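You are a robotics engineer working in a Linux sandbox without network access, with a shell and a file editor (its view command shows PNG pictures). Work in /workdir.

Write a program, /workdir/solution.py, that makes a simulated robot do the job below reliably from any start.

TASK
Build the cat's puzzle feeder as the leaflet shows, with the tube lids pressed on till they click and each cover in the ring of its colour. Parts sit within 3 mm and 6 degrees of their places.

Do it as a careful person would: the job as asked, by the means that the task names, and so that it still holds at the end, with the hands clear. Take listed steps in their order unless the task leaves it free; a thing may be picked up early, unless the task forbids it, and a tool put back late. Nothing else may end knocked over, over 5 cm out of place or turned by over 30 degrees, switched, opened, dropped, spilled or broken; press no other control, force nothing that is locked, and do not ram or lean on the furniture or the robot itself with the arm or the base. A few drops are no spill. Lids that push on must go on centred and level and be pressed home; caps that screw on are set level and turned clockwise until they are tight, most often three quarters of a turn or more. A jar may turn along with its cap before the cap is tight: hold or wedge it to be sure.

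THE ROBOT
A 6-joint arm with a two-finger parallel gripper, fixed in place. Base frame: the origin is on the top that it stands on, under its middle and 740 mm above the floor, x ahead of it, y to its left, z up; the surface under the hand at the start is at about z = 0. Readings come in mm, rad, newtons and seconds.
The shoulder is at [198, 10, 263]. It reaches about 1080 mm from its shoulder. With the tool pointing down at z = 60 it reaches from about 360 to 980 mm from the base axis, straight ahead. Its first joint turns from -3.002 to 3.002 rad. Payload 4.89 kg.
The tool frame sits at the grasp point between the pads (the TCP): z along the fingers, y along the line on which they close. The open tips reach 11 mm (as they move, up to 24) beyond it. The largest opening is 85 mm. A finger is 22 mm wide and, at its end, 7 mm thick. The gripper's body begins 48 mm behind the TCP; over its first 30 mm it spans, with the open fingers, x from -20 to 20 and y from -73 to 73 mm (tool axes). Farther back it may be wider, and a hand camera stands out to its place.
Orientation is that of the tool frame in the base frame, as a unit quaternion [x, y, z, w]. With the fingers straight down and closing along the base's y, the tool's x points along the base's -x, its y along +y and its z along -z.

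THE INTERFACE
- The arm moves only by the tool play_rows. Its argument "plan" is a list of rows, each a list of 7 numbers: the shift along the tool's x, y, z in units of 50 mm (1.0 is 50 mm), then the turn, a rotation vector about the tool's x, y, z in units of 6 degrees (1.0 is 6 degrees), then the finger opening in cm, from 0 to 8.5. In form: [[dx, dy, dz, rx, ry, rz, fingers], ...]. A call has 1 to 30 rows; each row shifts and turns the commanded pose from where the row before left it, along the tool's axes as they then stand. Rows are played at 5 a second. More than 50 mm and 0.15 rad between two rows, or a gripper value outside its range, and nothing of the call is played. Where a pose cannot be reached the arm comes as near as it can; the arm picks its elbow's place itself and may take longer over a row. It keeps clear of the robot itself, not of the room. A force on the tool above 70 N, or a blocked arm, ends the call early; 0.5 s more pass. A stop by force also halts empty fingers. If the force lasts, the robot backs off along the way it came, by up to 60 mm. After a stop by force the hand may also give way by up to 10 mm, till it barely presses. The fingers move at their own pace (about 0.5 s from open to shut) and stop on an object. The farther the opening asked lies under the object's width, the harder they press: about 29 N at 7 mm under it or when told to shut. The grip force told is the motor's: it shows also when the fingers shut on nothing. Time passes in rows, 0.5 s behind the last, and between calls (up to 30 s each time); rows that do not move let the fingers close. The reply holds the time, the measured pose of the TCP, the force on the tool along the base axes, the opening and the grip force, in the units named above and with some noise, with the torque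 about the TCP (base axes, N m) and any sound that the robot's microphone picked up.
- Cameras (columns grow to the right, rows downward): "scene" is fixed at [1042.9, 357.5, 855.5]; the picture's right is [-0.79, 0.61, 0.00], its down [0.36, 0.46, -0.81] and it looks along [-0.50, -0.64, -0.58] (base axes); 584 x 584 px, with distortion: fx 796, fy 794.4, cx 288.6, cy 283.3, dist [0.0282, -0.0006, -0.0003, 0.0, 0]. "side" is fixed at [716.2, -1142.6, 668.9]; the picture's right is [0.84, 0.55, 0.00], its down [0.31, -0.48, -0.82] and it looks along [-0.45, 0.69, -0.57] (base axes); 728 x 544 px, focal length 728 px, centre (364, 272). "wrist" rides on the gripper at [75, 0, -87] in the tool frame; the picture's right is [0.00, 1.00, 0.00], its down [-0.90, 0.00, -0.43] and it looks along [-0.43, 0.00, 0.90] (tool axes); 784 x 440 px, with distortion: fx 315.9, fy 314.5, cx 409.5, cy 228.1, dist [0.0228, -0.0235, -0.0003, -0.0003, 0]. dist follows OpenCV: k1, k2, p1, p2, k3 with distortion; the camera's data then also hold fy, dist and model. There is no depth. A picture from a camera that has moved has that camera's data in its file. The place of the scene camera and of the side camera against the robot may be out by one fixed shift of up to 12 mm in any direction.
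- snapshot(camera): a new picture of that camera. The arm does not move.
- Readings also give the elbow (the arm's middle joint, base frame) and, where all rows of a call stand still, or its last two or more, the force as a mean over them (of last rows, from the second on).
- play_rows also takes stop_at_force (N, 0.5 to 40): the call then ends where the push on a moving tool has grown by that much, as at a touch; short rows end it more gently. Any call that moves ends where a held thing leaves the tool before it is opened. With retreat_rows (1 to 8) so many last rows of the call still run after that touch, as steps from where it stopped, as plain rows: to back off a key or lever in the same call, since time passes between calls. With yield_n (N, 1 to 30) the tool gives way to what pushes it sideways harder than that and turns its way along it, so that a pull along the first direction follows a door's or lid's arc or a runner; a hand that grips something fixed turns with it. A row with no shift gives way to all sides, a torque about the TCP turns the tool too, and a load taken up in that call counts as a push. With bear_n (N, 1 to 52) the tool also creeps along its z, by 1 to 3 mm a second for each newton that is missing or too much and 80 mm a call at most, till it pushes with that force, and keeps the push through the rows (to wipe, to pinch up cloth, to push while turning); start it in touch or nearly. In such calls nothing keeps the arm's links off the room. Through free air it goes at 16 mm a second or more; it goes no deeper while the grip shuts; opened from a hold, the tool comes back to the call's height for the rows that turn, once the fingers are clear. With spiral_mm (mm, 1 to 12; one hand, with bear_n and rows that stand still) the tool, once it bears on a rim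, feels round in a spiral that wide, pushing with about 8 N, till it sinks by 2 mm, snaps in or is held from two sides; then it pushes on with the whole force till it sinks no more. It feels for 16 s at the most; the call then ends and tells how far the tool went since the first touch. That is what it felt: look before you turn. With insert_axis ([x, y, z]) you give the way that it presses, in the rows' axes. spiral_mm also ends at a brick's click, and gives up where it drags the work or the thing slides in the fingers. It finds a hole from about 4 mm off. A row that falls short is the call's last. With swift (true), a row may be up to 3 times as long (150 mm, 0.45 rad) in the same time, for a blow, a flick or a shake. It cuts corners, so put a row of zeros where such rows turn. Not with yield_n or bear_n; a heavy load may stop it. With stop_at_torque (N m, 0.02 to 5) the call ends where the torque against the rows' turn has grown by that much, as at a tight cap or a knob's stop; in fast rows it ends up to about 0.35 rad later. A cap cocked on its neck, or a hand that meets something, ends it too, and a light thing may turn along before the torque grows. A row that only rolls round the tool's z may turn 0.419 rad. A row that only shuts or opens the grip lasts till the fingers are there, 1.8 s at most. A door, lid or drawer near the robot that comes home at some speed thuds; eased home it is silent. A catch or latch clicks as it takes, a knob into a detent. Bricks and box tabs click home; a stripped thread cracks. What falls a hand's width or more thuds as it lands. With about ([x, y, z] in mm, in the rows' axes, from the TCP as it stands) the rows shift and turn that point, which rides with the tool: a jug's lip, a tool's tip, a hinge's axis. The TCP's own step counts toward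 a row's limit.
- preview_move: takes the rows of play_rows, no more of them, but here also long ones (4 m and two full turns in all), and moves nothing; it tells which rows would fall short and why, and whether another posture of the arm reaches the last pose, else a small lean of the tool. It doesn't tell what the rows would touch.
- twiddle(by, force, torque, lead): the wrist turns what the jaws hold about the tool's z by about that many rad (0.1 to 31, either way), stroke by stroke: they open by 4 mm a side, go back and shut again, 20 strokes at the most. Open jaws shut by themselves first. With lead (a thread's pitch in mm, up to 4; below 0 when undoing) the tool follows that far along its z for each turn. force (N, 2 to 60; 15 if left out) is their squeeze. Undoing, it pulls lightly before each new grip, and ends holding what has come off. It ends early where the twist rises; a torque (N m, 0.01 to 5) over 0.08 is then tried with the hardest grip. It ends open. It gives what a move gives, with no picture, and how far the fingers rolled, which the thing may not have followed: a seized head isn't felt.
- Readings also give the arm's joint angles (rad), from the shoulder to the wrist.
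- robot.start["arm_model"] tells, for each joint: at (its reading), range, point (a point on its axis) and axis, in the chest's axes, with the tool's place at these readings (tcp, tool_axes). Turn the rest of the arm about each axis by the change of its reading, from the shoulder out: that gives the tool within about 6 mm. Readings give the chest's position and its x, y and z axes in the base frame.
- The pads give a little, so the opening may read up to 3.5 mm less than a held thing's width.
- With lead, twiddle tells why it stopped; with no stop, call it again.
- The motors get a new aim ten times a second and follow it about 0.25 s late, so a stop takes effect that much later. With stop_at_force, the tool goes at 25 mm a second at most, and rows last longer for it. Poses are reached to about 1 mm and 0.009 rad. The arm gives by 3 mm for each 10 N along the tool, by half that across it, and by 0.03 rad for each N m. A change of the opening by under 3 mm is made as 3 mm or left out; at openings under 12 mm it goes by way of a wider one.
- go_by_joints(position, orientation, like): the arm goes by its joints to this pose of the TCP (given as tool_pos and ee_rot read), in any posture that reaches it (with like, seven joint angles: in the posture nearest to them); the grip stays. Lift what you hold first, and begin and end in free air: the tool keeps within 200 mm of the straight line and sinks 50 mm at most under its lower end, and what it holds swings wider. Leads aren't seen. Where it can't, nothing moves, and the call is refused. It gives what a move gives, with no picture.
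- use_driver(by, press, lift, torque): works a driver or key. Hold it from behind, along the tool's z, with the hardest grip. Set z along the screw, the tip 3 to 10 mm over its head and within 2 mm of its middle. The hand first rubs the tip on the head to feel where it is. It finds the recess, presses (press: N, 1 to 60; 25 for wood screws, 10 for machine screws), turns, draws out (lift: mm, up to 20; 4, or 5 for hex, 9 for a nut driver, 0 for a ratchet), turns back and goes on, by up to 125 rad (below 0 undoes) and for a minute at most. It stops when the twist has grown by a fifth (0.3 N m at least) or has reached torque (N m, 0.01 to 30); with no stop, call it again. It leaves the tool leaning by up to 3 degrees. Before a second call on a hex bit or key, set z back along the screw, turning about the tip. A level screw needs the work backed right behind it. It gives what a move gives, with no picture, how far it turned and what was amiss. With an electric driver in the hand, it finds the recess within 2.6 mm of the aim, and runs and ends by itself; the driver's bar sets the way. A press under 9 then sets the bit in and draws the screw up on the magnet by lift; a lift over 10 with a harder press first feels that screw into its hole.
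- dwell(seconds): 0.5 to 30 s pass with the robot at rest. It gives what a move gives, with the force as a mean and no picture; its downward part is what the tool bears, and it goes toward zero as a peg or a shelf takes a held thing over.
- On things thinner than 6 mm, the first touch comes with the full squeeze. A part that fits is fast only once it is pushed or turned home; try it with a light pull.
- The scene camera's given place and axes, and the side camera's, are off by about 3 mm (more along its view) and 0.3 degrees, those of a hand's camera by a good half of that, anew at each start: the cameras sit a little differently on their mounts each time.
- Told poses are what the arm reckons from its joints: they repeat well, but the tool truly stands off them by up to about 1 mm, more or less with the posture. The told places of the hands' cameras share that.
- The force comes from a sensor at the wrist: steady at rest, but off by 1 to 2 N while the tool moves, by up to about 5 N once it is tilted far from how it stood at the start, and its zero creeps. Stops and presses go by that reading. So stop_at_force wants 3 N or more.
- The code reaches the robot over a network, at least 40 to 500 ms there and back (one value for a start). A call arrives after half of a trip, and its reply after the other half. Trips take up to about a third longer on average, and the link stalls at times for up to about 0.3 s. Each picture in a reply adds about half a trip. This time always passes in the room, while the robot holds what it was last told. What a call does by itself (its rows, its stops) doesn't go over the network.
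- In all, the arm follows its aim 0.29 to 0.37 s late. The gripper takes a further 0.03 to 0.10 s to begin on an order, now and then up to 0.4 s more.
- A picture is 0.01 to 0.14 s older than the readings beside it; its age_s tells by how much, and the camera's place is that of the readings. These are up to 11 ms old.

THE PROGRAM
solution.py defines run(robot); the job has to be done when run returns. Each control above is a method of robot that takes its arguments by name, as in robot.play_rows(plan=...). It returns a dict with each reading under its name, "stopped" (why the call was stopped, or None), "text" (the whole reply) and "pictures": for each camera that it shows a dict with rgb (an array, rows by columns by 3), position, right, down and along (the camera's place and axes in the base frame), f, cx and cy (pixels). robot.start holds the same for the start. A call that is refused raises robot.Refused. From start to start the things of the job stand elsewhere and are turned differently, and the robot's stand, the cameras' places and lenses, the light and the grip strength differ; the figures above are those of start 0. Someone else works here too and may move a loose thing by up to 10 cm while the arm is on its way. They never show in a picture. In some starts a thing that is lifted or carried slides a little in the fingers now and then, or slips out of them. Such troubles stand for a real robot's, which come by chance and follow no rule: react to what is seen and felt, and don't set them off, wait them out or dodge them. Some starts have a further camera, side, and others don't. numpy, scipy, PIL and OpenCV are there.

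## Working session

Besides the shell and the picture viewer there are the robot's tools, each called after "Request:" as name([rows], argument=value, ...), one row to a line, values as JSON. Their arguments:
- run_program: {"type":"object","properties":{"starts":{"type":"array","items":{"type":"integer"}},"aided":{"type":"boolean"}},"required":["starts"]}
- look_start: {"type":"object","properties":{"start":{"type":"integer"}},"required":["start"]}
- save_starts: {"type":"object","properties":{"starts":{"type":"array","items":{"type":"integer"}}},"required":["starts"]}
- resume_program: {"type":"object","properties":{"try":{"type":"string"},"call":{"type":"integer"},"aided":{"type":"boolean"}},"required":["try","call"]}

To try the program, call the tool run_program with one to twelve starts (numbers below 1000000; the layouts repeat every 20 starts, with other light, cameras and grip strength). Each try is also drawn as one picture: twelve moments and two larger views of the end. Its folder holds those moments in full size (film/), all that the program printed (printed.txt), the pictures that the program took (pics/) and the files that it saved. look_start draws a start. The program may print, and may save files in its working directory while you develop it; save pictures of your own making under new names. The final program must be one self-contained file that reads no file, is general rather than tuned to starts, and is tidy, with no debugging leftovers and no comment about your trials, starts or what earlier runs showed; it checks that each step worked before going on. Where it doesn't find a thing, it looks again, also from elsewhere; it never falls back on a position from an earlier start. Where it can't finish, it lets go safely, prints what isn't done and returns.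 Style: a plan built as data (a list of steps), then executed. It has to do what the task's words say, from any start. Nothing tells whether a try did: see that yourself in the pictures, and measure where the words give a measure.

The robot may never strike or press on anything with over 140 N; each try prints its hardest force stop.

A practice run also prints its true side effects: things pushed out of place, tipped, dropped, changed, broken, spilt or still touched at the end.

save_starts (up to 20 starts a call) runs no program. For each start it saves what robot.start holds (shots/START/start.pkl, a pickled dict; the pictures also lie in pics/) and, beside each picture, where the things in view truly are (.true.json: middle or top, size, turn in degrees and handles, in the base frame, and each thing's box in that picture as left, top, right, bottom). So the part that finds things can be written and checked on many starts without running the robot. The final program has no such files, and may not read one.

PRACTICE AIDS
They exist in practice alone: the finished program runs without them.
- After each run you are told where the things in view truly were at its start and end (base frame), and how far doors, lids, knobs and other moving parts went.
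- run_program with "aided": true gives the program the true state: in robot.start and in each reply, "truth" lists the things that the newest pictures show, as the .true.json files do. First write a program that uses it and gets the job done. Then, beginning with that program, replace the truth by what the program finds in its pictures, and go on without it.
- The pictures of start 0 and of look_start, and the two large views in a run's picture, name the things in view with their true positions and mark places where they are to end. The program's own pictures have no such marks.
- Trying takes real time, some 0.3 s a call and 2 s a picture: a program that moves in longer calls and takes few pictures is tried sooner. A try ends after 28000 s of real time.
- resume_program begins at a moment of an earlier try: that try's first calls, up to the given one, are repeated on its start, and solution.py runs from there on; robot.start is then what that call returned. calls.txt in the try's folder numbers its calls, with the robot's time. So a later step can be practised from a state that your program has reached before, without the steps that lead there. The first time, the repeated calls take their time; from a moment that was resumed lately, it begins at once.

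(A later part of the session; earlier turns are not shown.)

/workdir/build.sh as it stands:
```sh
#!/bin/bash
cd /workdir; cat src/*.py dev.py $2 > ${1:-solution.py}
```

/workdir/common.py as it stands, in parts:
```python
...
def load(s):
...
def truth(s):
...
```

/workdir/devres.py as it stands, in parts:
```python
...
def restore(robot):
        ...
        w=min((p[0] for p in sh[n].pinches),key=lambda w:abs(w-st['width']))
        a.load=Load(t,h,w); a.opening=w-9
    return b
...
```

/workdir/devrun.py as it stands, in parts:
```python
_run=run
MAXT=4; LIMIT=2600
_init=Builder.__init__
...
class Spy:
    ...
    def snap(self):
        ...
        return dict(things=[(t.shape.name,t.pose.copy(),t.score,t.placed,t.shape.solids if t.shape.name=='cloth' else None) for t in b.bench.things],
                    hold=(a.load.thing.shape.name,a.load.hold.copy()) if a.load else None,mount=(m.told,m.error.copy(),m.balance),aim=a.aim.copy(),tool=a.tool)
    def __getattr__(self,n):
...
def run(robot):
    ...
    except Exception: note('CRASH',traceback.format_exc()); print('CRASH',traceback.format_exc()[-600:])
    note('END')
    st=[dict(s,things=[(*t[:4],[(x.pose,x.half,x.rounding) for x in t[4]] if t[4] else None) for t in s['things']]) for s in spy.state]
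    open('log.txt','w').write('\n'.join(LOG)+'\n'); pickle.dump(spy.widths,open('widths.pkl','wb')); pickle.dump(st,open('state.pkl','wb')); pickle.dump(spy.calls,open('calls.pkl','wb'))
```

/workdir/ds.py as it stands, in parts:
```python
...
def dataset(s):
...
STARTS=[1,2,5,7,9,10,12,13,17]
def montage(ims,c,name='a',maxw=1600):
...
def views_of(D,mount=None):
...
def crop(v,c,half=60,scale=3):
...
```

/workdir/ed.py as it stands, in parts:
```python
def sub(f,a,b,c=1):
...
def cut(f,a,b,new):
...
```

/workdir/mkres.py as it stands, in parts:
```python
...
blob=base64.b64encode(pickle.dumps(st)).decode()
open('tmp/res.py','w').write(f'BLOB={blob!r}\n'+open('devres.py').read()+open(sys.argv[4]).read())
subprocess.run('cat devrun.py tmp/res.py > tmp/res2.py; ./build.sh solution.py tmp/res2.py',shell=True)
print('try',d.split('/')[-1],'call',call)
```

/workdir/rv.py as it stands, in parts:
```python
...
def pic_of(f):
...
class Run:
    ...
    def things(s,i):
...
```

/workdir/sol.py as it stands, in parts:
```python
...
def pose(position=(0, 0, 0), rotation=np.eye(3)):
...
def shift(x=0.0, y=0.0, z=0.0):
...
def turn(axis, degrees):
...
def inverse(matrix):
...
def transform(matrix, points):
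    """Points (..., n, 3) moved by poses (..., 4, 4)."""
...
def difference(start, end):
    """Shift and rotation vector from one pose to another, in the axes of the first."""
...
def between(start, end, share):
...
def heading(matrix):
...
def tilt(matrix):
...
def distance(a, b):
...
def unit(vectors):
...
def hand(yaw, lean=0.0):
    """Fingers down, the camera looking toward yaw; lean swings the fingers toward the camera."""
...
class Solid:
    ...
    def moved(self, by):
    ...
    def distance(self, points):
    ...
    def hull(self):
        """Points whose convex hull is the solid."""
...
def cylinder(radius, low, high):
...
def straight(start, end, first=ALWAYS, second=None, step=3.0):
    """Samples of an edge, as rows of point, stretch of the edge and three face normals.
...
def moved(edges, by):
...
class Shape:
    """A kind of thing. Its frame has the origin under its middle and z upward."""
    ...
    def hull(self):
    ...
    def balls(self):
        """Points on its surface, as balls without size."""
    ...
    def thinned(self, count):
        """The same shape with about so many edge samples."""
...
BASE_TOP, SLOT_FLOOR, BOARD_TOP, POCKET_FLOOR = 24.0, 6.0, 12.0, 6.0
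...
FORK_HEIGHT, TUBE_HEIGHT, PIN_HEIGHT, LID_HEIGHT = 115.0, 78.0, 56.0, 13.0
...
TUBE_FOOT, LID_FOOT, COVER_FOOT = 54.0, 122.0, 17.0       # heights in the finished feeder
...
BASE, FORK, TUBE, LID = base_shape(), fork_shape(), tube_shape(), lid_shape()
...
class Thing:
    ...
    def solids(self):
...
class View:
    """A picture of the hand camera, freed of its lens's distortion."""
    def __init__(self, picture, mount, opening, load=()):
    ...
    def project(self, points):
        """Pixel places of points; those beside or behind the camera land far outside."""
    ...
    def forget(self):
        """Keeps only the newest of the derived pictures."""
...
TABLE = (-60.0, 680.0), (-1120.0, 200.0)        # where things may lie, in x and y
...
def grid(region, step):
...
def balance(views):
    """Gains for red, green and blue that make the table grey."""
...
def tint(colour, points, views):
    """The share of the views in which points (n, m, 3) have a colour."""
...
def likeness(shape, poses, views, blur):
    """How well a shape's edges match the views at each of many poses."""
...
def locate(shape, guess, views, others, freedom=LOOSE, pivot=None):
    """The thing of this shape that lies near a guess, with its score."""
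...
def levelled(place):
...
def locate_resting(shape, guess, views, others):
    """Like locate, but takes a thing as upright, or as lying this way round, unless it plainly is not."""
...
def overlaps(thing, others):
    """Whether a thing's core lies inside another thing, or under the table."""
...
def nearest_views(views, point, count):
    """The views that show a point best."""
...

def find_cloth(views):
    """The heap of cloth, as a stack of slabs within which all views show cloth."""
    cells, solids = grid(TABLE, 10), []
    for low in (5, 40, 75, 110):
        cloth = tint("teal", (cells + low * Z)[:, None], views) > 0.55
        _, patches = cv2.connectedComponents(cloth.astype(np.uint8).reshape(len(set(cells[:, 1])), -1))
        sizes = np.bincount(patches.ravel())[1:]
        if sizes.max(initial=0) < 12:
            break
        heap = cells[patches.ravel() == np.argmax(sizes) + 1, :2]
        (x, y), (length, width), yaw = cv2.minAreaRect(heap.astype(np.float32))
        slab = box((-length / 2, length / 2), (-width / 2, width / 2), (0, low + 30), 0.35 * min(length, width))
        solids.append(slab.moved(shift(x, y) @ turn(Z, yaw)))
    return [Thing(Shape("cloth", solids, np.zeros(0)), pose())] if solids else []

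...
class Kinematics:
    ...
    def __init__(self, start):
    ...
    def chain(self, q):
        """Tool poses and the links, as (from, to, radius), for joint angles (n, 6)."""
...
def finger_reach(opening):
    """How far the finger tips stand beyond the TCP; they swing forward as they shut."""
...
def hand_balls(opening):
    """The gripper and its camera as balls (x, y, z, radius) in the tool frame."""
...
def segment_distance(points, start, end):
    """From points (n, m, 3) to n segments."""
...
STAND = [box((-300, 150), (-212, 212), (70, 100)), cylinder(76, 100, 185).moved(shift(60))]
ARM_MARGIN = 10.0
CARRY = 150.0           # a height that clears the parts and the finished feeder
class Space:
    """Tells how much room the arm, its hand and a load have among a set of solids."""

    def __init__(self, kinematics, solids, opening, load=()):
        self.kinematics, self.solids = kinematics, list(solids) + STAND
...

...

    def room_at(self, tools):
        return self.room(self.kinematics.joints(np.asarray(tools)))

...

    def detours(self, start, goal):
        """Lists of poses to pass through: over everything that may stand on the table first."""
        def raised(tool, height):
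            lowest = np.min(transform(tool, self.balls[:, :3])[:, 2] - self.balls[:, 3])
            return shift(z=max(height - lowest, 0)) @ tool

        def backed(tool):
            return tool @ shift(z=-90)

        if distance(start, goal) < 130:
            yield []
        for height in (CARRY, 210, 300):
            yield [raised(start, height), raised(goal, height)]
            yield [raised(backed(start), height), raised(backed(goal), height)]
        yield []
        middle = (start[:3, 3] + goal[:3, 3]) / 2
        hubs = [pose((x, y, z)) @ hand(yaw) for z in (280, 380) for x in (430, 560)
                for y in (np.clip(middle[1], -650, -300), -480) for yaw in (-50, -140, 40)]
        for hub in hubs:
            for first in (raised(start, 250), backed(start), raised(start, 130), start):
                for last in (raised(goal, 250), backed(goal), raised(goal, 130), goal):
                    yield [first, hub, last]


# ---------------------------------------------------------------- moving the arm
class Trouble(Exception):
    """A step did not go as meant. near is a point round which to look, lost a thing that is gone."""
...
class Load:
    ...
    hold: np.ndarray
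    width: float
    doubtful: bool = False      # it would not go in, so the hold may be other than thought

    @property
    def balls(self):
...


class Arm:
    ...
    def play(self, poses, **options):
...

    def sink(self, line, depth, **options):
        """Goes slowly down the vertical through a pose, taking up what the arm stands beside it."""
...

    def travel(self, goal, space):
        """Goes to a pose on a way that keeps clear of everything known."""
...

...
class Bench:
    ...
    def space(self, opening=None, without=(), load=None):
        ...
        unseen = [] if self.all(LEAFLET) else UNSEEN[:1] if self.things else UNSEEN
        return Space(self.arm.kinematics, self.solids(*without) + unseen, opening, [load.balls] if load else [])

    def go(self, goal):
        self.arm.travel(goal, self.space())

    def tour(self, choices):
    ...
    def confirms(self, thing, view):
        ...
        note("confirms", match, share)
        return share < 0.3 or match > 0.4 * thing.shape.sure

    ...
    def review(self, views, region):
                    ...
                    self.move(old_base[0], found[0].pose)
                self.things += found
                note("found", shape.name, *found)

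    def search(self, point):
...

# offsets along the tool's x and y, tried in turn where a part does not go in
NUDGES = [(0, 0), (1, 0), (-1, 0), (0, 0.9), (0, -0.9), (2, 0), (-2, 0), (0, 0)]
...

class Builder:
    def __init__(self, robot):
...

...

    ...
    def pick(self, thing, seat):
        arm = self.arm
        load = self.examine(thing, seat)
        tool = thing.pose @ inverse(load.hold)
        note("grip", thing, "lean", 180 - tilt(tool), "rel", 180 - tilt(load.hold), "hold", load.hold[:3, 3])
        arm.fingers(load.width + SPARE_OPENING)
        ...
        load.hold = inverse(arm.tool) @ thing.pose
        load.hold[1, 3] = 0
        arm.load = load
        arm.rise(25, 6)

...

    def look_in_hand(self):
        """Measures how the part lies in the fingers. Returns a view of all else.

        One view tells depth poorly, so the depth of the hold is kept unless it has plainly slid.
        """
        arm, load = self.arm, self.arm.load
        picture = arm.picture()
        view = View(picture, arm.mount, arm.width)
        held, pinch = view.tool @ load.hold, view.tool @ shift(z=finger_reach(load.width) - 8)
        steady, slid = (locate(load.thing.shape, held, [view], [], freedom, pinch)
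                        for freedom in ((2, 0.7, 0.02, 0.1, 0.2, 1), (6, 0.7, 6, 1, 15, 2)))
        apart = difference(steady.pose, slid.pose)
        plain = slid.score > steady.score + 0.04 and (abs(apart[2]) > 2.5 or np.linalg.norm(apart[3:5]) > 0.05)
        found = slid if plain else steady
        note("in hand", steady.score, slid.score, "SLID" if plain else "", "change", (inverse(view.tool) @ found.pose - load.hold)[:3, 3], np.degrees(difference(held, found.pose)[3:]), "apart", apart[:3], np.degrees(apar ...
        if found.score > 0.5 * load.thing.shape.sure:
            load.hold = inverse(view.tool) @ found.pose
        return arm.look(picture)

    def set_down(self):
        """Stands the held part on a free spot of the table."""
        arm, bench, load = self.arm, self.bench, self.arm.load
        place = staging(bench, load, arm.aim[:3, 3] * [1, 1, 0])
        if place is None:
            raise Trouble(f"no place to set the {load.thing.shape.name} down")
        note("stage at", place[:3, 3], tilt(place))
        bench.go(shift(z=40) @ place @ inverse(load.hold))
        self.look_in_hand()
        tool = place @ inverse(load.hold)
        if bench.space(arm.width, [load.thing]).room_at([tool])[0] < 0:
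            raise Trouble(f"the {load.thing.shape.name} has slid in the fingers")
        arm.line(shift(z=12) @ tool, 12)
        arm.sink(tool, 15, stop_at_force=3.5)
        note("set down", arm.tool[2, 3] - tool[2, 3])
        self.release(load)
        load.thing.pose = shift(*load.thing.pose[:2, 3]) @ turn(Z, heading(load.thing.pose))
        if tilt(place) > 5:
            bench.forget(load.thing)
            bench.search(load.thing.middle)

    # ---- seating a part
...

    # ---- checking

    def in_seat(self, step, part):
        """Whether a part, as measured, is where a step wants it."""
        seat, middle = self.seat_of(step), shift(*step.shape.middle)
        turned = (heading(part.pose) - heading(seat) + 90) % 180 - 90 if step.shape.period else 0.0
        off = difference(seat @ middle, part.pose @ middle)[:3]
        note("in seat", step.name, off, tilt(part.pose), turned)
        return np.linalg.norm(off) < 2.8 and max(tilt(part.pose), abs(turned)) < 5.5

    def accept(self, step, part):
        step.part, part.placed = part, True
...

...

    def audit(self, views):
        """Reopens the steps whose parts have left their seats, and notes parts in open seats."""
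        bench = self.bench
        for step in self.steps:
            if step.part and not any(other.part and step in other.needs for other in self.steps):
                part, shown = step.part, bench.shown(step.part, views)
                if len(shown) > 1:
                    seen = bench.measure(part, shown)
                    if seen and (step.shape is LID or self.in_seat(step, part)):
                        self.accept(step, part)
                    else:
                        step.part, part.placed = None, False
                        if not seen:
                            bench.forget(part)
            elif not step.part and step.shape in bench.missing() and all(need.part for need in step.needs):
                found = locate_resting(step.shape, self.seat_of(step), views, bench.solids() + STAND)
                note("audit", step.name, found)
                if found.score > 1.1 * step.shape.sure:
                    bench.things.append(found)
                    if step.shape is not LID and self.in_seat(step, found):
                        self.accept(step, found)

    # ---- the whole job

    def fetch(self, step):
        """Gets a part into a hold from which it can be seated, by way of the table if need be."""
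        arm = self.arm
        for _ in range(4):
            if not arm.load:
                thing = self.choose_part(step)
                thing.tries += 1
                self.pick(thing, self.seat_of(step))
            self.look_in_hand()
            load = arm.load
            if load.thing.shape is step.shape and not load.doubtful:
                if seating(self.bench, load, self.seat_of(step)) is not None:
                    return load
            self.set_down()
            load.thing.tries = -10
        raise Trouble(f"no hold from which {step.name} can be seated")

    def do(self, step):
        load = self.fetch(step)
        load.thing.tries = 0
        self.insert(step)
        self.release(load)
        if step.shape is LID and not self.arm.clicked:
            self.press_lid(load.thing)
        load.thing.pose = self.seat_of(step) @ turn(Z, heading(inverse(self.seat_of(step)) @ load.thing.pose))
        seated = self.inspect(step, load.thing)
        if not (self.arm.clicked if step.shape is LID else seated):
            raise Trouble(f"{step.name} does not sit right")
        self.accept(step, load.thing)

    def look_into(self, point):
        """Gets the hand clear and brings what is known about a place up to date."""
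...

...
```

```bash
cd /workdir; export OMP_NUM_THREADS=1 OPENBLAS_NUM_THREADS=1; cat ed.py; python3 - <<'E'
from ed import *
f='src/45_find.py'; s=open(f).read()
i=s.index('def find_cloth(views):')
s=s[:i]+'''def find_cloth(views):
    """The heap of cloth, as columns within which the views agree on cloth."""
    cells = grid(TABLE, 30)
    spots = cells[:, None] + 9 * np.array([X, Y, -X, -Y])
    layers = np.cumprod([tint("teal", spots + low * Z, views) > 0.6 for low in (5, 35, 65, 95, 125)], 0)
    _, patches = cv2.connectedComponents(layers[0].astype(np.uint8).reshape(len(set(cells[:, 1])), -1))
    sizes = np.bincount(patches.ravel())[1:]
    if sizes.max(initial=0) < 4:
        return []
    heap = patches.ravel() == np.argmax(sizes) + 1
    columns = [cylinder(20, 0, 30 * count).moved(shift(*cell))
               for cell, count in zip(cells[heap], layers.sum(0)[heap])]
    return [Thing(Shape("cloth", columns, np.zeros(0), recess=200), pose())]
'''
open(f,'w').write(s)

f='src/50_kin.py'; s=open(f).read()
a=s.index('    def __init__(self, kinematics, solids, opening, load=()):'); b=s.index('    def room_at(self, tools):')
s=s[:a]+'''    def __init__(self, kinematics, solids, opening, load=(), carry=CARRY):
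        self.kinematics, self.solids, self.carry = kinematics, list(solids) + STAND, carry
        self.balls = np.vstack([hand_balls(opening), *load])
        self.middles = np.array([solid.pose[:3, 3] for solid in self.solids])
        self.reaches = np.array([np.abs(solid.pose[:3, :3]) @ solid.half for solid in self.solids])

    def room(self, q):
        """The least clearance, up to 40, for each set of joint angles; negative where it is nan."""
        valid = ~np.isnan(q[:, 0])
        room = np.full(len(q), -1000.0)
        if not valid.any():
            return room
        tools, links = self.kinematics.chain(q[valid])
        groups = [(transform(tools, self.balls[:, :3]), self.balls[:, 3])]
        gaps = [segment_distance(groups[0][0], a, b) - self.balls[:, 3] - radius for a, b, radius in links[:3]]
        for a, b, radius in links[1:]:
            count = int(np.linalg.norm(a[0] - b[0]) / 35) + 2
            groups.append((np.linspace(a, b, count, axis=1), radius + ARM_MARGIN))
        for points, radii in groups:
            low, high = points.min((0, 1)) - np.max(radii) - 40, points.max((0, 1)) + np.max(radii) + 40
            near = np.all((self.middles + self.reaches > low) & (self.middles - self.reaches < high), 1)
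            gaps += [self.solids[i].distance(points) - radii for i in np.flatnonzero(near)]
            gaps.append(points[..., 2] - radii)
        room[valid] = np.min([gap.min(1) for gap in gaps], 0).clip(max=40)
        return room

'''+s[b:]
a=s.index('    def detours(self, start, goal):'); b=s.index('        for height in (CARRY, 210, 300):')
s=s[:a]+'''    def detours(self, start, goal):
        """Lists of poses to pass through: over everything that may stand on the table first.

        A load stays low as long as it can, so that it would not fall far.
        """
        def lowest(tool):
            return np.min(transform(tool, self.balls[:, :3])[:, 2] - self.balls[:, 3])

        def raised(tool, height):
            return shift(z=max(height - lowest(tool), 0)) @ tool

        def backed(tool):
            return tool @ shift(z=-90)

        away = (start - goal)[:3, 3] * [1, 1, 0]
        if distance(start, goal) < 130:
            yield []
        if self.carry < CARRY:
            for back in (100, 150):
                if np.linalg.norm(away) > back + 40 and lowest(goal) > self.carry + 40:
                    before = shift(*back * unit(away)) @ goal
                    yield [raised(start, self.carry), shift(z=self.carry - lowest(goal)) @ before, before]
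            yield [raised(start, self.carry), raised(goal, self.carry)]
'''+s[b:]
open(f,'w').write(s)

f='src/60_arm.py'
sub(f,'''    width: float
    doubtful: bool = False      # it would not go in, so the hold may be other than thought
''','''    width: float
    taken: np.ndarray = None    # the hold in which it was picked up
    doubtful: bool = False      # it has slid or would not go in, so the hold is not well known
''')
cut(f,'    def sink(self, line, depth, **options):','    def travel(self, goal, space):','''    def miss(self, tool):
        """The level shift by which the foot of the load, or else the TCP, stands beside its place."""
        foot = self.load.hold if self.load else pose()
        return shift(*((tool - self.tool) @ foot)[:2, 3])

    def sink(self, line, depth, **options):
        """Goes slowly down the vertical through a pose, taking up what the arm stands beside it."""
        start = self.miss(line) @ self.aim
        depths = np.linspace(0, depth, max(int(depth / 1.5), 1) + 1)[1:]
        return self.play([shift(z=-down) @ start for down in depths], **options)

    def follow(self, corners, **options):
        """Goes slowly from corner to corner, taking up what the arm stands beside the first."""
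        self.line(corners[0], 6)
        miss, poses = self.miss(corners[0]), []
        for a, b in zip(corners, corners[1:]):
            change = difference(a, b)
            count = int(max(np.linalg.norm(change[:3]) / 1.3, np.linalg.norm(change[3:]) / 0.04, 1))
            poses += [miss @ between(a, b, (i + 1) / count) for i in range(count)]
        return self.play(poses, **options)

''')

f='src/70_bench.py'
sub(f,'''        return Space(self.arm.kinematics, self.solids(*without) + unseen, opening, [load.balls] if load else [])

    def go(self, goal):
        self.arm.travel(goal, self.space())
''','''        heights = [np.ptp(thing.shape.hull[:, 2]) for thing in self.things if thing.shape.pinches and not thing.placed]
        carry = max(heights + [40]) + BOARD_TOP + 12 if load and not self.missing() else CARRY
        return Space(self.arm.kinematics, self.solids(*without) + unseen, opening,
                     [load.balls] if load else [], carry)

    def go(self, goal):
        self.arm.travel(goal, self.space())
''')
sub(f,'''                self.things += found
                note("found", shape.name, *found)
''','''                self.things += [thing for thing in found if self.beside_cloth(thing)]
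                note("found", shape.name, *found)

    def beside_cloth(self, thing):
        """Whether a find is more than a fold of the cloth. The cloth is not where a sure part is."""
        for cloth in self.things:
            if cloth.shape.name == "cloth" and thing.shape.pinches:
                gaps = [column.distance(thing.middle * [1, 1, 0]) for column in cloth.solids]
                if thing.score < thing.shape.sure and min(gaps, default=50) < 10:
                    return False
                cloth.shape.solids = [column for column, gap in zip(cloth.solids, gaps) if gap > 30]
        return True
''')
E
cat > t20.py <<'E'
from ds import *
ims=[]
for s in STARTS:
    D=dataset(s); D['log']=[l for l in D['log'] if l['tag']=='survey']; V,m=views_of(D); m.balance=balance(V); c=find_cloth(V)[0]
    P=np.array([[*x.pose[:2,3],2*x.half[2]] for x in c.solids]); print(s,len(P),P[:,2].max())
    for v in nearest_views(V,P.mean(0),3)[::2]:
        im,M=crop(v,P.mean(0),half=130,scale=1); im=np.clip(im,0,255).astype(np.uint8).copy()
        for p,z in zip(v.project(P)@M[:,:2].T+M[:,2],P[:,2]): cv2.putText(im,str(int(z/30)),(int(p[0])-4,int(p[1])+4),0,0.4,(255,0,0),1)
        ims.append(im)
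montage(ims,6)
E
./build.sh sol.py; python3 t20.py
```

```text
def sub(f,a,b,c=1):
    s=open(f).read(); assert a in s,(f,a); open(f,'w').write(s.replace(a,b) if c==0 else s.replace(a,b,c))
def cut(f,a,b,new):
    s=open(f).read(); i=s.index(a); j=s.index(b,i+1) if b else len(s); open(f,'w').write(s[:i]+new+s[j:])
1 35 150.0
2 37 150.0
5 15 150.0
7 35 150.0
9 14 150.0
10 36 150.0
12 27 150.0
13 24 150.0
17 33 150.0
```

View /workdir/tmp/a.png

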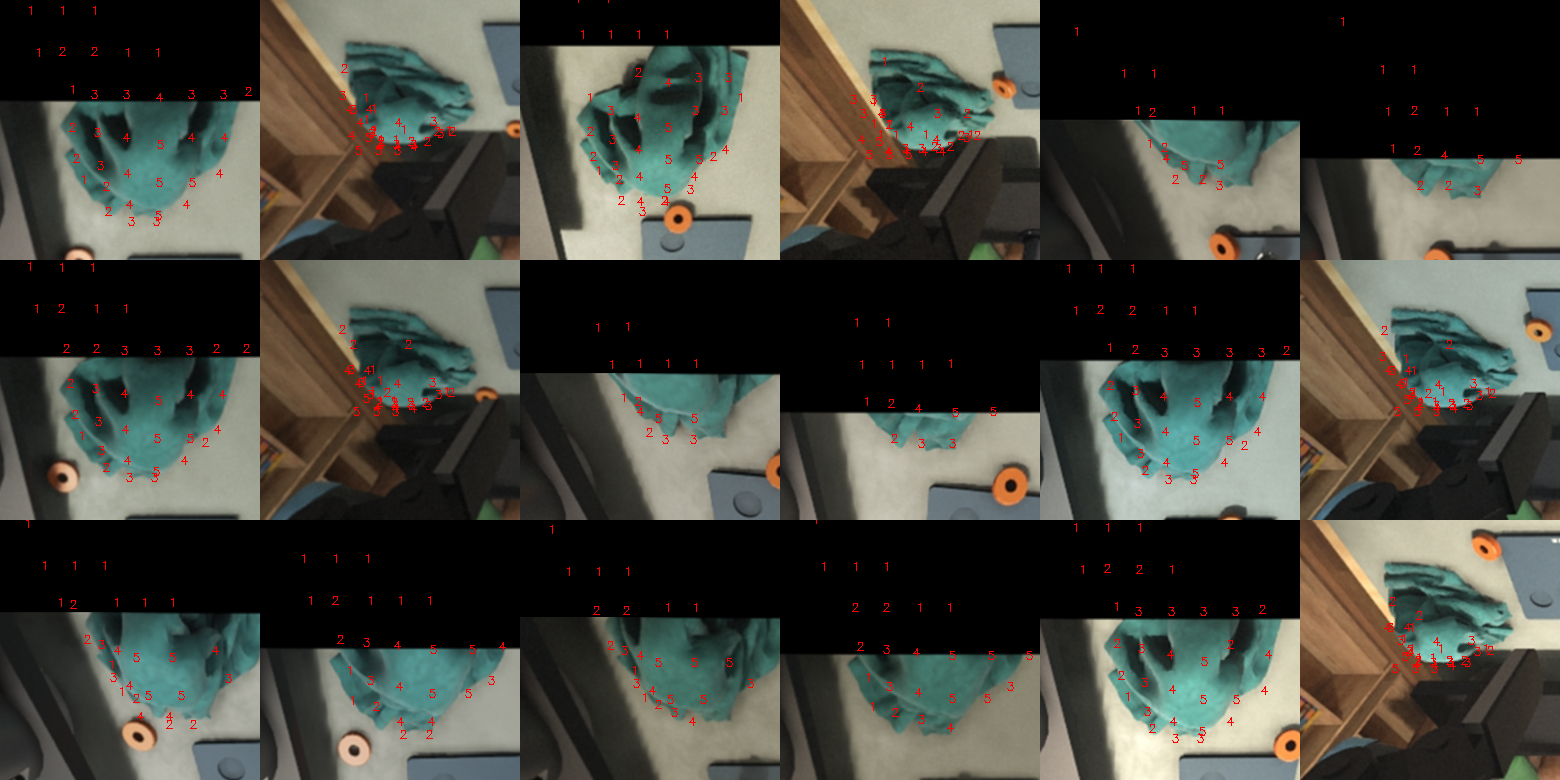

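```bash
cd /workdir; export OMP_NUM_THREADS=1 OPENBLAS_NUM_THREADS=1; python3 - <<'E'
from common import *
for s in (0,1,2,3,4,5,7,12,17):
    for t in truth(s):
        if 'shirt' in t['name']: print(s,{k:v for k,v in t.items() if k in('centre','size','top','middle')})
E
cat t11.py; cat devworld.py
```

```text
4 {'centre': [293.0, 29.0, 34.0]}
from ds import *
from common import load as loadstart
from feas import alltruth
import sys,time
class R: pass
def bench_for(s):
    r=R(); r.start=loadstart(s); arm=Arm(r); b=Bench(arm); b.things=things_from(alltruth(s)); return b
if __name__=='__main__':
  for s in map(int,sys.argv[1:]):
    b=bench_for(s); B=b.base.pose; out=[]; t0=time.time()
    seats={FORK:[B@shift(x,y,6) for x,y in SLOTS],TUBE:[B@shift(x,40,54) for x in (-62,0,62)],LID:[B@shift(x,40,122) for x in (-62,0,62)]}
    for c,w in zip(('blue','red','green'),WELLS): seats[COVERS[c]]=[B@shift(*w,17)]
    for sh,S in seats.items():
        for seat in S:
            for t in sorted([t for t in b.all(sh) if not t.placed],key=lambda t:distance(t.pose,seat)):
                L=choose_grip(b,t,seat)
                if L: break
            else: out.append('NONE %s %s'%(sh.name,t.pose[:3,3])); t.pose=seat; t.placed=True; continue
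            tool=t.pose@inverse(L.hold); lean=180-tilt(tool); rel=180-tilt(L.hold)
            w=b.space(L.width+12).way(b.arm.aim if b.arm.aim[2,3]>300 else shift(z=100)@b.arm.aim,tool@shift(z=-HOVER))
            direct=seating(b,L,seat) is not None
            if lean>1 or not direct or w is None: out.append('%s(%d,%d) lean%d rel%d %s%s'%(sh.name,*t.pose[:2,3],lean,rel,'direct' if direct else 'stage',' NOWAY' if w is None else ''))
            t.pose=seat; t.placed=True; b.arm.aim=shift(z=300)@B@hand(0)
    print(s,'%.0fs'%(time.time()-t0),'; '.join(out),flush=True)
def things_from(truth):
    out=[]
    for t in truth:
        n=t['name']
        if 'size' not in t:
            out.append(Thing(Shape('cloth',[cylinder(100,0,50),cylinder(60,0,110)],np.zeros((0,5,3))),shift(*t['centre'][:2]))); continue
        sh={'puzzle feeder base':BASE,'bamboo fork':FORK,'treat tube':TUBE,'tube lid':LID,'puzzle feeder leaflet':LEAFLET}.get(n) or (BOARD if 'board' in n else COVERS[n.split()[0]])
        P=shift(*t['centre'])@turn(Z,t['yaw'])
        if t['tilt']>60: P=P@turn(X,90)
        P=P@shift(z=-t['size'][2]/2)
        if t['tilt']==0: P[2,3]=t['foot_top_z'][0]
        out.append(Thing(sh,P))
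    return out
```

```bash
cd /workdir; export OMP_NUM_THREADS=1 OPENBLAS_NUM_THREADS=1; python3 - <<'E'
from ed import *
f='src/45_find.py'
cut(f,'def find_cloth(views):',None,'''def find_cloth(views):
    """The heap of cloth, as columns that grow higher toward its middle."""
    cells = grid(TABLE, 30)
    teal = tint("teal", cells[:, None] + 9 * np.array([X, Y, -X, -Y]) + 15 * Z, views) > 0.55
    _, patches = cv2.connectedComponents(teal.astype(np.uint8).reshape(len(set(cells[:, 1])), -1))
    sizes = np.bincount(patches.ravel())[1:]
    if sizes.max(initial=0) < 4:
        return []
    heap = (patches == np.argmax(sizes) + 1).astype(np.uint8)
    heap = cv2.morphologyEx(heap, cv2.MORPH_CLOSE, np.ones((3, 3)))
    inward = cv2.distanceTransform(heap, cv2.DIST_L2, 3).ravel()
    columns = [cylinder(20, 0, min(45 * depth, 125)).moved(shift(*cell))
               for cell, depth in zip(cells, inward) if depth]
    return [Thing(Shape("cloth", columns, np.zeros(0), recess=200), pose())]
''')
f='src/80_build.py'
cut(f,'# offsets along the tool','class Builder:','''# offsets from the measured seat, tried in turn where a part lands beside it
HOPS = 1.5 * np.array([(0, 0), (1, 0), (-1, 0), (0, 1), (0, -1), (1, 1), (-1, 1), (-1, -1), (1, -1),
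                       (2, 0), (-2, 0), (0, 2), (0, -2)])

# A lid is hooked over its tube's rim with one side low, drawn up against it and then levelled.
# Offset toward the low side, height over the rim and tilt:
HOOK = [(5, 9, 15), (5, 2.8, 15), (-1, 2.8, 15), (-1.3, 1.2, 13), (-1.3, 0, 9), (-1.3, -1.5, 3),
        (-1.3, -3, 0), (-1, -5, 0)]

STEP_TRIES, TROUBLE_LIMIT = 8, 30


''')
sub(f,'''        load.hold[1, 3] = 0
        arm.load = load
''','''        load.hold[1, 3] = 0
        load.taken, arm.load, thing.tries = load.hold, load, 0
''')
sub(f,'''        arm = self.arm
        load = self.examine(thing, seat)
''','''        arm = self.arm
        thing.tries += 1
        load = self.examine(thing, seat)
''')
cut(f,'    def look_in_hand(self):','    # ---- checking','''    def look_in_hand(self):
        """Measures how the part lies in the fingers. Returns a view of all else.

        One view tells depth poorly, so the depth of the hold is kept unless it has plainly slid.
        """
        arm, load = self.arm, self.arm.load
        shape, picture = load.thing.shape, arm.picture()
        view = View(picture, arm.mount, arm.width)
        held, pinch = view.tool @ load.taken, view.tool @ shift(z=finger_reach(load.width) - 8)
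        steady = locate(shape, held, [view], [], (2, 0.5, 0.02, 0.1, 0.2, 1), pinch)
        moves = np.array([shift(x, 0, z) for x in range(-12, 13, 2) for z in range(-6, 25, 2)])
        swings = np.array([turn(Y, angle) for angle in range(-30, 31, 2)])
        guesses = pinch @ (moves[:, None] @ swings).reshape(-1, 4, 4) @ inverse(pinch) @ held
        guesses = guesses[np.argsort(-likeness(shape.thinned(90), guesses, [view], 2.0))[:3]]
        slid = max((locate(shape, guess, [view], [], (3, 0.5, 3, 0.5, 3, 2), pinch) for guess in guesses),
                   key=lambda found: found.score)
        apart = difference(steady.pose, slid.pose)
        plain = slid.score > steady.score + 0.06 and (abs(apart[2]) > 3 or np.linalg.norm(apart[3:5]) > 0.06)
        found = slid if plain else steady
        note("in hand", steady.score, slid.score, "SLID" if plain else "", "change", (inverse(view.tool) @ found.pose - load.taken)[:3, 3], np.degrees(difference(held, found.pose)[3:]), "apart", apart[:3], np.degrees(apart[3:]))
        if found.score > 0.5 * shape.sure:
            load.hold = inverse(view.tool) @ found.pose
            load.doubtful |= plain
        return arm.look(picture)

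    def set_down(self):
        """Stands the held part on a free spot of the table."""
        arm, bench, load = self.arm, self.bench, self.arm.load
        for _ in range(3):
            place = staging(bench, load, arm.aim[:3, 3] * [1, 1, 0])
            if place is None:
                raise Trouble(f"no place to set the {load.thing.shape.name} down")
            note("stage at", place[:3, 3], tilt(place))
            bench.go(shift(z=40) @ place @ inverse(load.hold))
            self.look_in_hand()
            tool = place @ inverse(load.hold)
            if bench.space(arm.width, [load.thing]).room_at([tool])[0] > 0:
                break
        arm.line(shift(z=30) @ tool, 10)
        if not arm.line(shift(z=8) @ tool, 3, stop_at_force=4):
            arm.sink(tool, 18, stop_at_force=3.5)
        note("set down", arm.tool[2, 3] - tool[2, 3])
        self.release(load)
        load.thing.pose = shift(*load.thing.pose[:2, 3]) @ turn(Z, heading(load.thing.pose))
        if tilt(place) > 5:
            bench.forget(load.thing)
            bench.search(load.thing.middle)

    # ---- seating a part

    def aim_at(self, step, spin, views):
        """Measures the held part and its seat. Returns the tool pose that brings them together."""
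        arm, bench = self.arm, self.bench
        views.append(self.look_in_hand())
        carrier = step.needs[0].part if step.shape is LID else bench.base
        there = bench.measure(carrier, views[-2:], flat=True) or bench.confirms(carrier, views[-1])
        if arm.load.doubtful or not there:
            arm.rise(max(CARRY - (arm.aim @ arm.load.hold)[2, 3], 20))
            if there:
                raise Trouble(f"the {step.shape.name} has slid in the fingers")
            raise Trouble(f"the {carrier.shape.name} has moved", carrier.middle)
        return self.seat_of(step) @ spin @ inverse(arm.load.hold)

    def feel_in(self, step, tool):
        """Lowers the held part, and anew a little aside where it lands short. Returns if it is in."""
        arm, entry = self.arm, step.shape.entry
        for hop in HOPS:
            line = shift(*tool[:2, :2] @ hop) @ tool
            arm.line(shift(z=entry + 4) @ line, 8)
            arm.sink(line, entry + 7, stop_at_force=4)
            note("lower", hop, arm.tool[:3, 3] - line[:3, 3], np.array(arm.reading["ft_force"]))
            if 1.5 < arm.tool[2, 3] - tool[2, 3] < entry - 0.5:
                self.push(line, 8, 0.5)
            short = arm.tool[2, 3] - tool[2, 3]
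            if short < 0.45 * entry or short > entry + 3:
                break
            arm.rise(entry + 4 - short)
        return short < 0.45 * entry

    def hook_on(self, step, tool, turns):
        """Hooks the held lid onto its tube and brings both to their place. Returns if it is on."""
        arm, base = self.arm, self.bench.base.pose
        aside = (inverse(base @ step.seat) @ self.seat_of(step))[:2, 3]
        lifted = shift(z=LID.entry) @ tool
        rim_ = pose((lifted @ arm.load.hold)[:3, 3]) @ turn(Z, heading(base))
        space = self.bench.space(arm.width, [arm.load.thing, step.needs[0].part])
        paths = []
        for yaw in ([0, 180] if aside[0] > 1 else [180, 0]) + [90, 270]:
            low_side = rim_ @ turn(Z, yaw)
            paths.append([low_side @ shift(x, 0, z) @ turn(Y, angle) @ inverse(low_side) @ lifted
                          for x, z, angle in HOOK])
        paths = [path for path in paths if space.room_at(path).min() > 0] or [[shift(z=4) @ lifted]]
        path = paths[turns % len(paths)]
        home = shift(*-base[:2, :2] @ np.clip(aside, (-2.5, -0.5), (2.5, 0.5))) @ tool
        arm.line(shift(z=6) @ path[0], 6)
        arm.follow(path + [shift(z=3) @ home, home], stop_at_force=3.5)
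        note("hook", len(paths), aside, arm.tool[:3, 3] - home[:3, 3], np.array(arm.reading["ft_force"]), arm.clicked)
        if arm.clicked or arm.tool[2, 3] - tool[2, 3] < 2.7:
            return True
        arm.rise(14, 3)
        return False

    def insert(self, step):
        """Brings the held part over its seat and lowers it in."""
        arm, load = self.arm, self.arm.load
        seat = seating(self.bench, load, self.seat_of(step), step.shape is LID)
        spin, views = inverse(self.seat_of(step)) @ seat, []
        above, near = shift(z=max(CARRY - seat[2, 3], 50)), shift(z=step.shape.entry + 12)
        self.bench.go(above @ seat @ inverse(load.hold))
        tool = self.aim_at(step, spin, views)
        arm.line(above @ tool)
        arm.clicked = False
        for turns in range(3 if step.shape is LID else 1):
            if arm.line(near @ tool, 5, stop_at_force=5):
                break
            tool = self.aim_at(step, spin, views)
            if self.hook_on(step, tool, turns) if step.shape is LID else self.feel_in(step, tool):
                return
        arm.line(above @ tool, 12)
        load.doubtful = True
        raise Trouble(f"{step.name} does not go in", seat[:3, 3])

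    def push(self, line, force, lowest):
        """Presses down with growing force till a click or a height over the line's pose, and eases off."""
        arm, start = self.arm, self.arm.aim
        while not arm.clicked and arm.tool[2, 3] - line[2, 3] > lowest and distance(start, arm.aim) < 20 + force / 4:
            arm.sink(line, 1.6)
            felt = np.array(arm.reading["ft_force"])
            note("push", arm.tool[:3, 3] - line[:3, 3], felt, arm.clicked)
            if felt[2] > force or np.linalg.norm(felt[:2]) > 5 + felt[2] / 20:
                break
        arm.line(pose((*line[:2, 3], arm.tool[2, 3]), line[:3, :3]))

    def press_lid(self, lid):
        """Presses a lid home with the finger tips, unless it stands too high to be on straight."""
        arm = self.arm
        arm.fingers(22)
        top = shift(*lid.pose[:2, 3], LID_FOOT + LID_HEIGHT + finger_reach(22)) @ hand(heading(arm.aim) + 180)
        arm.line(shift(z=14) @ top, 15)
        arm.sink(top, 18, stop_at_force=4)
        note("press", arm.tool[:3, 3] - top[:3, 3], arm.clicked)
        if arm.tool[2, 3] - top[2, 3] < 3:
            self.push(top, 54, -4)
        arm.rise(HOVER)

''')
cut(f,'    def in_seat(self, step, part):','    def accept(','''    def in_seat(self, step, part):
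        """Whether a part, as measured, is where a step wants it."""
        seat, middle = self.bench.base.pose @ step.seat, shift(*step.shape.middle)
        turned = (heading(part.pose) - heading(seat) + 90) % 180 - 90 if step.shape.period else 0.0
        off = difference(seat @ middle, part.pose @ middle)[:3]
        note("in seat", step.name, off, tilt(part.pose), turned)
        return np.linalg.norm(off) < 2.8 and max(tilt(part.pose), abs(turned)) < 5.5

''')
cut(f,'    def audit(self, views):','    # ---- the whole job','''    def audit(self, views):
        """Notes parts in open seats, and reopens the steps whose parts have left theirs."""
        bench = self.bench
        for step in self.steps:
            if not step.part and step.shape in bench.missing() and all(need.part for need in step.needs):
                seat = self.seat_of(step)
                guesses = [seat] + [seat @ shift(z=4) @ turn(axis, 15) for axis in (X, Y, -X, -Y)]
                found = max((locate_resting(step.shape, guess, views, bench.solids() + STAND) for guess in guesses),
                            key=lambda found: found.score)
                note("audit", step.name, found)
                if found.score > step.shape.sure and not overlaps(found, bench.all(step.shape)):
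                    bench.things.append(found)
                    if step.shape is not LID and self.in_seat(step, found):
                        self.accept(step, found)
        for step in self.steps:
            part = step.part
            if part and not self.carries(step) and len(shown := bench.shown(part, views)) > 1:
                seen = bench.measure(part, shown)
                if seen and (self.in_seat(step, part) or step.shape is LID):
                    self.accept(step, part)
                else:
                    step.part, part.placed = None, False
                    if not seen:
                        bench.forget(part)

    def carries(self, step):
        """Whether some part sits on this step's part, rightly or not."""
        held = self.arm.load.thing if self.arm.load else None
        return any(thing is not held and distance(thing.pose, self.seat_of(later)) < 20
                   for later in self.steps if step in later.needs for thing in self.bench.all(later.shape))

''')
cut(f,'    def fetch(self, step):','    def look_into(','''    def fetch(self, step):
        """Gets a part into a hold from which it can be seated, by way of the table if need be."""
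        arm = self.arm
        for _ in range(6):
            if not arm.load:
                self.pick(self.choose_part(step), self.seat_of(step))
            self.look_in_hand()
            load = arm.load
            if load.thing.shape is step.shape and not load.doubtful:
                if seating(self.bench, load, self.seat_of(step)) is not None:
                    return load
            self.set_down()
        raise Trouble(f"no hold from which {step.name} can be seated")

    def do(self, step):
        load = self.fetch(step)
        self.insert(step)
        self.release(load)
        part = load.thing
        if step.shape is LID and not self.arm.clicked:
            self.press_lid(part)
        part.pose = levelled(part.pose)
        part.pose[2, 3] = self.seat_of(step)[2, 3]
        seated = self.inspect(step, part)
        if not (self.arm.clicked if step.shape is LID else seated):
            raise Trouble(f"{step.name} does not sit right", part.middle)
        self.accept(step, part)

''')
f='src/70_bench.py'
sub(f,'''        return share < 0.3 or match > 0.4 * thing.shape.sure''','''        return share < (0.3 if thing.shape.pinches else 0.04) or match > (0.4 if thing.shape.pinches else 0.9) * thing.shape.sure''')
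f='devrun.py'
sub(f,"aim=a.aim.copy(),tool=a.tool)","aim=a.aim.copy(),tool=a.tool,opening=a.opening,\n                    held=[t for t in b.bench.all(a.load.thing.shape) if not t.placed].index(a.load.thing) if a.load and a.load.thing in b.bench.things else 0,\n                    rings=tuple(s.shape.colour for s in sorted(b.steps[10:],key=lambda s:s.seat[0,3])) or ('green','red','blue'))")
sub(f,"    note('END')\n","    note('END'); pickle.dump({k:robot.start.get(k) for k in ('arm_model','chest position')},open('model.pkl','wb'))\n")
sub('devres.py',"a.load=Load(t,h,w)","a.load=Load(t,h,w,h)")
E
./build.sh sol.py; cat > t21.py <<'E'
from rv import *
import time,sys
class A: pass
sh={x.name:x for x in STOCK}; STATE['echo']=1
for a in sys.argv[1:]:
    n,st,i,j=map(int,a.split(':')); r=Run(n,st); s=r.state[i]; name,h=r.state[j]['hold']
    b=Builder.__new__(Builder); arm=b.arm=A(); arm.mount=r.mount; arm.width=r.widths[i]; arm.picture=lambda:pic_of(r.files[i]); arm.look=lambda p:None
    arm.load=Load(Thing(sh[name],pose()),h,min((p[0] for p in sh[name].pinches),key=lambda w:abs(w-arm.width)),h); t0=time.time(); b.look_in_hand()
    th=Thing(sh[name],s['tool']@arm.load.hold); t=min(s['truth'],key=lambda t:np.linalg.norm(th.middle-t['centre']))
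    print('   ',a,name,'est-true(tool)',s['tool'][:3,:3].T@(th.middle-t['centre']),'tilt',t['tilt'],round(tilt(th.pose),1),'%.1fs'%(time.time()-t0))
E
python3 t21.py 14:3:27:27 14:3:34:34 14:3:35:34 14:3:37:34 14:4:136:136 14:4:138:136 14:4:144:136 14:0:67:67 14:0:69:67 14:0:90:88 14:0:60:60 14:0:62:60 | cut -c1-170
```

```text
   0.0    1 p000 in hand 0.66 0.67  change [1.54 0.77 0.  ] [-0.04  0.04 -0.54] apart [-0.17  0.1  -0.4 ] [-0.13  0.22 -0.33]
    14:3:27:27 fork est-true(tool) [ 0.98 -0.51 -0.29] tilt 0 0.1 0.3s
   0.0    1 p000 in hand 0.49 0.68 SLID change [ 3.96  0.54 15.29] [ 0.03  0.04 -1.38] apart [  0.02  -4.31 -15.3 ] [ 0.09  0.04 -1.49]
    14:3:34:34 fork est-true(tool) [ 0.68 -0.01  0.68] tilt 0 0.0 0.2s
   0.0    1 p000 in hand 0.39 0.76 SLID change [ 3.68  0.75 15.44] [ 0.12  0.01 -0.46] apart [  0.06  -0.12 -15.44] [ 0.13  0.01 -0.28]
    14:3:35:34 fork est-true(tool) [-0.05  0.5   0.18] tilt 1 1.0 0.2s
   0.0    2 p000 in hand 0.48 0.67 SLID change [ 3.26  0.19 15.6 ] [ 0.23 -0.14 -1.34] apart [  0.36  -2.37 -15.6 ] [ 0.29 -0.14 -1.34]
    14:3:37:34 fork est-true(tool) [0.45 0.12 0.77] tilt 0 0.3 0.3s
   0.0    2 p000 in hand 0.41 0.42  change [-2.73 -0.62  0.  ] [-0.01  0.01  0.01] apart [-1.74 -2.34  9.9 ] [-26.62  15.39  -0.37]
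    14:4:136:136 green cover est-true(tool) [ 0.32 -0.06 -1.85] tilt 0 0.0 0.3s
   0.0    2 p000 in hand 0.34 0.35  change [-2.75 -0.57  0.  ] [0.   0.03 0.06] apart [-0.97 -1.45 -1.3 ] [-0.38  0.35  0.16]
    14:4:138:136 green cover est-true(tool) [ 0.68 -0.54 -1.34] tilt 0 0.0 0.2s
   0.0    2 p000 in hand 0.30 0.31  change [-3.69 -0.47  0.  ] [-0.02  0.   -0.01] apart [-1.22 -2.57 -0.72] [-3.08  1.37 -0.18]
    14:4:144:136 green cover est-true(tool) [ 1.17 -1.19 -0.75] tilt 3 0.0 0.3s
   0.0    3 p000 in hand 0.63 0.63  change [ 0.85 -0.56 -0.  ] [ 0.02 -0.    0.01] apart [0.25 0.48 0.63] [ 0.63 -0.25 -0.07]
    14:0:67:67 lid est-true(tool) [-0.01 -0.53  0.66] tilt 0 0.0 0.3s
   0.0    3 p000 in hand 0.60 0.59  change [ 0.87 -0.52 -0.  ] [0.   0.   0.02] apart [0.09 0.26 0.38] [-0.39  0.22 -0.03]
    14:0:69:67 lid est-true(tool) [ 0.84 -0.71  0.66] tilt 0 0.3 0.3s
   0.0    3 p000 in hand 0.51 0.62 SLID change [-1.69 -0.27  2.15] [ 1.5  -5.52  0.02] apart [ 1.55  0.61 -2.15] [ 1.5  -5.51  0.02]
    14:0:90:88 lid est-true(tool) [-0.36 -0.48  2.49] tilt 6 0.1 0.3s
   0.0    4 p000 in hand 0.60 0.61  change [ 0.81 -0.84 -0.  ] [-0.07  0.07 -0.09] apart [-0.78 -0.62  0.59] [-0.59  0.21  0.02]
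    14:0:60:60 tube est-true(tool) [ 0.04  0.14 -0.4 ] tilt 1 0.1 0.5s
   0.0    4 p000 in hand 0.51 0.47  change [ 0.67 -0.9  -0.  ] [-0.07 -0.05 -0.18] apart [ 5.23  0.32 -2.22] [ 0.08 -2.51 -0.2 ]
    14:0:62:60 tube est-true(tool) [ 0.44 -0.54  0.2 ] tilt 0 0.4 0.5s
```

```bash
cd /workdir; python3 - <<'E'
from ed import *
sub('src/80_build.py','''            load.doubtful |= plain
''','''            if plain:
                load.taken, load.doubtful = load.hold, True
''')
sub('src/60_arm.py',"# the hold in which it was picked up","# the hold in which it was picked up, or to which it has slid")
E
sed -i 's/^MAXT=4; LIMIT=2600/MAXT=6; LIMIT=2200/' devrun.py; ./build.sh solution.py devrun.py; cat > sm.sh <<'E'
#!/bin/bash
# summary of a run number
for d in $(ls -d /workdir/runs/$(printf %03d $1)_start* | sort -t t -k4 -n); do echo "== $(basename $d) $(tail -1 $d/log.txt | cut -c1-20) hops:$(grep -c ' lower ' $d/log.txt) hooks:$(grep -c ' hook ' $d/log.txt) stages:$(grep -c 'stage at' $d/log.txt)"; grep "TROUBLE\|CRASH\|ABORT\|SLID\|HEARD\|Error" $d/log.txt | cut -c1-${2:-130}; done
E
chmod +x sm.sh
```

```text
(no output)
```

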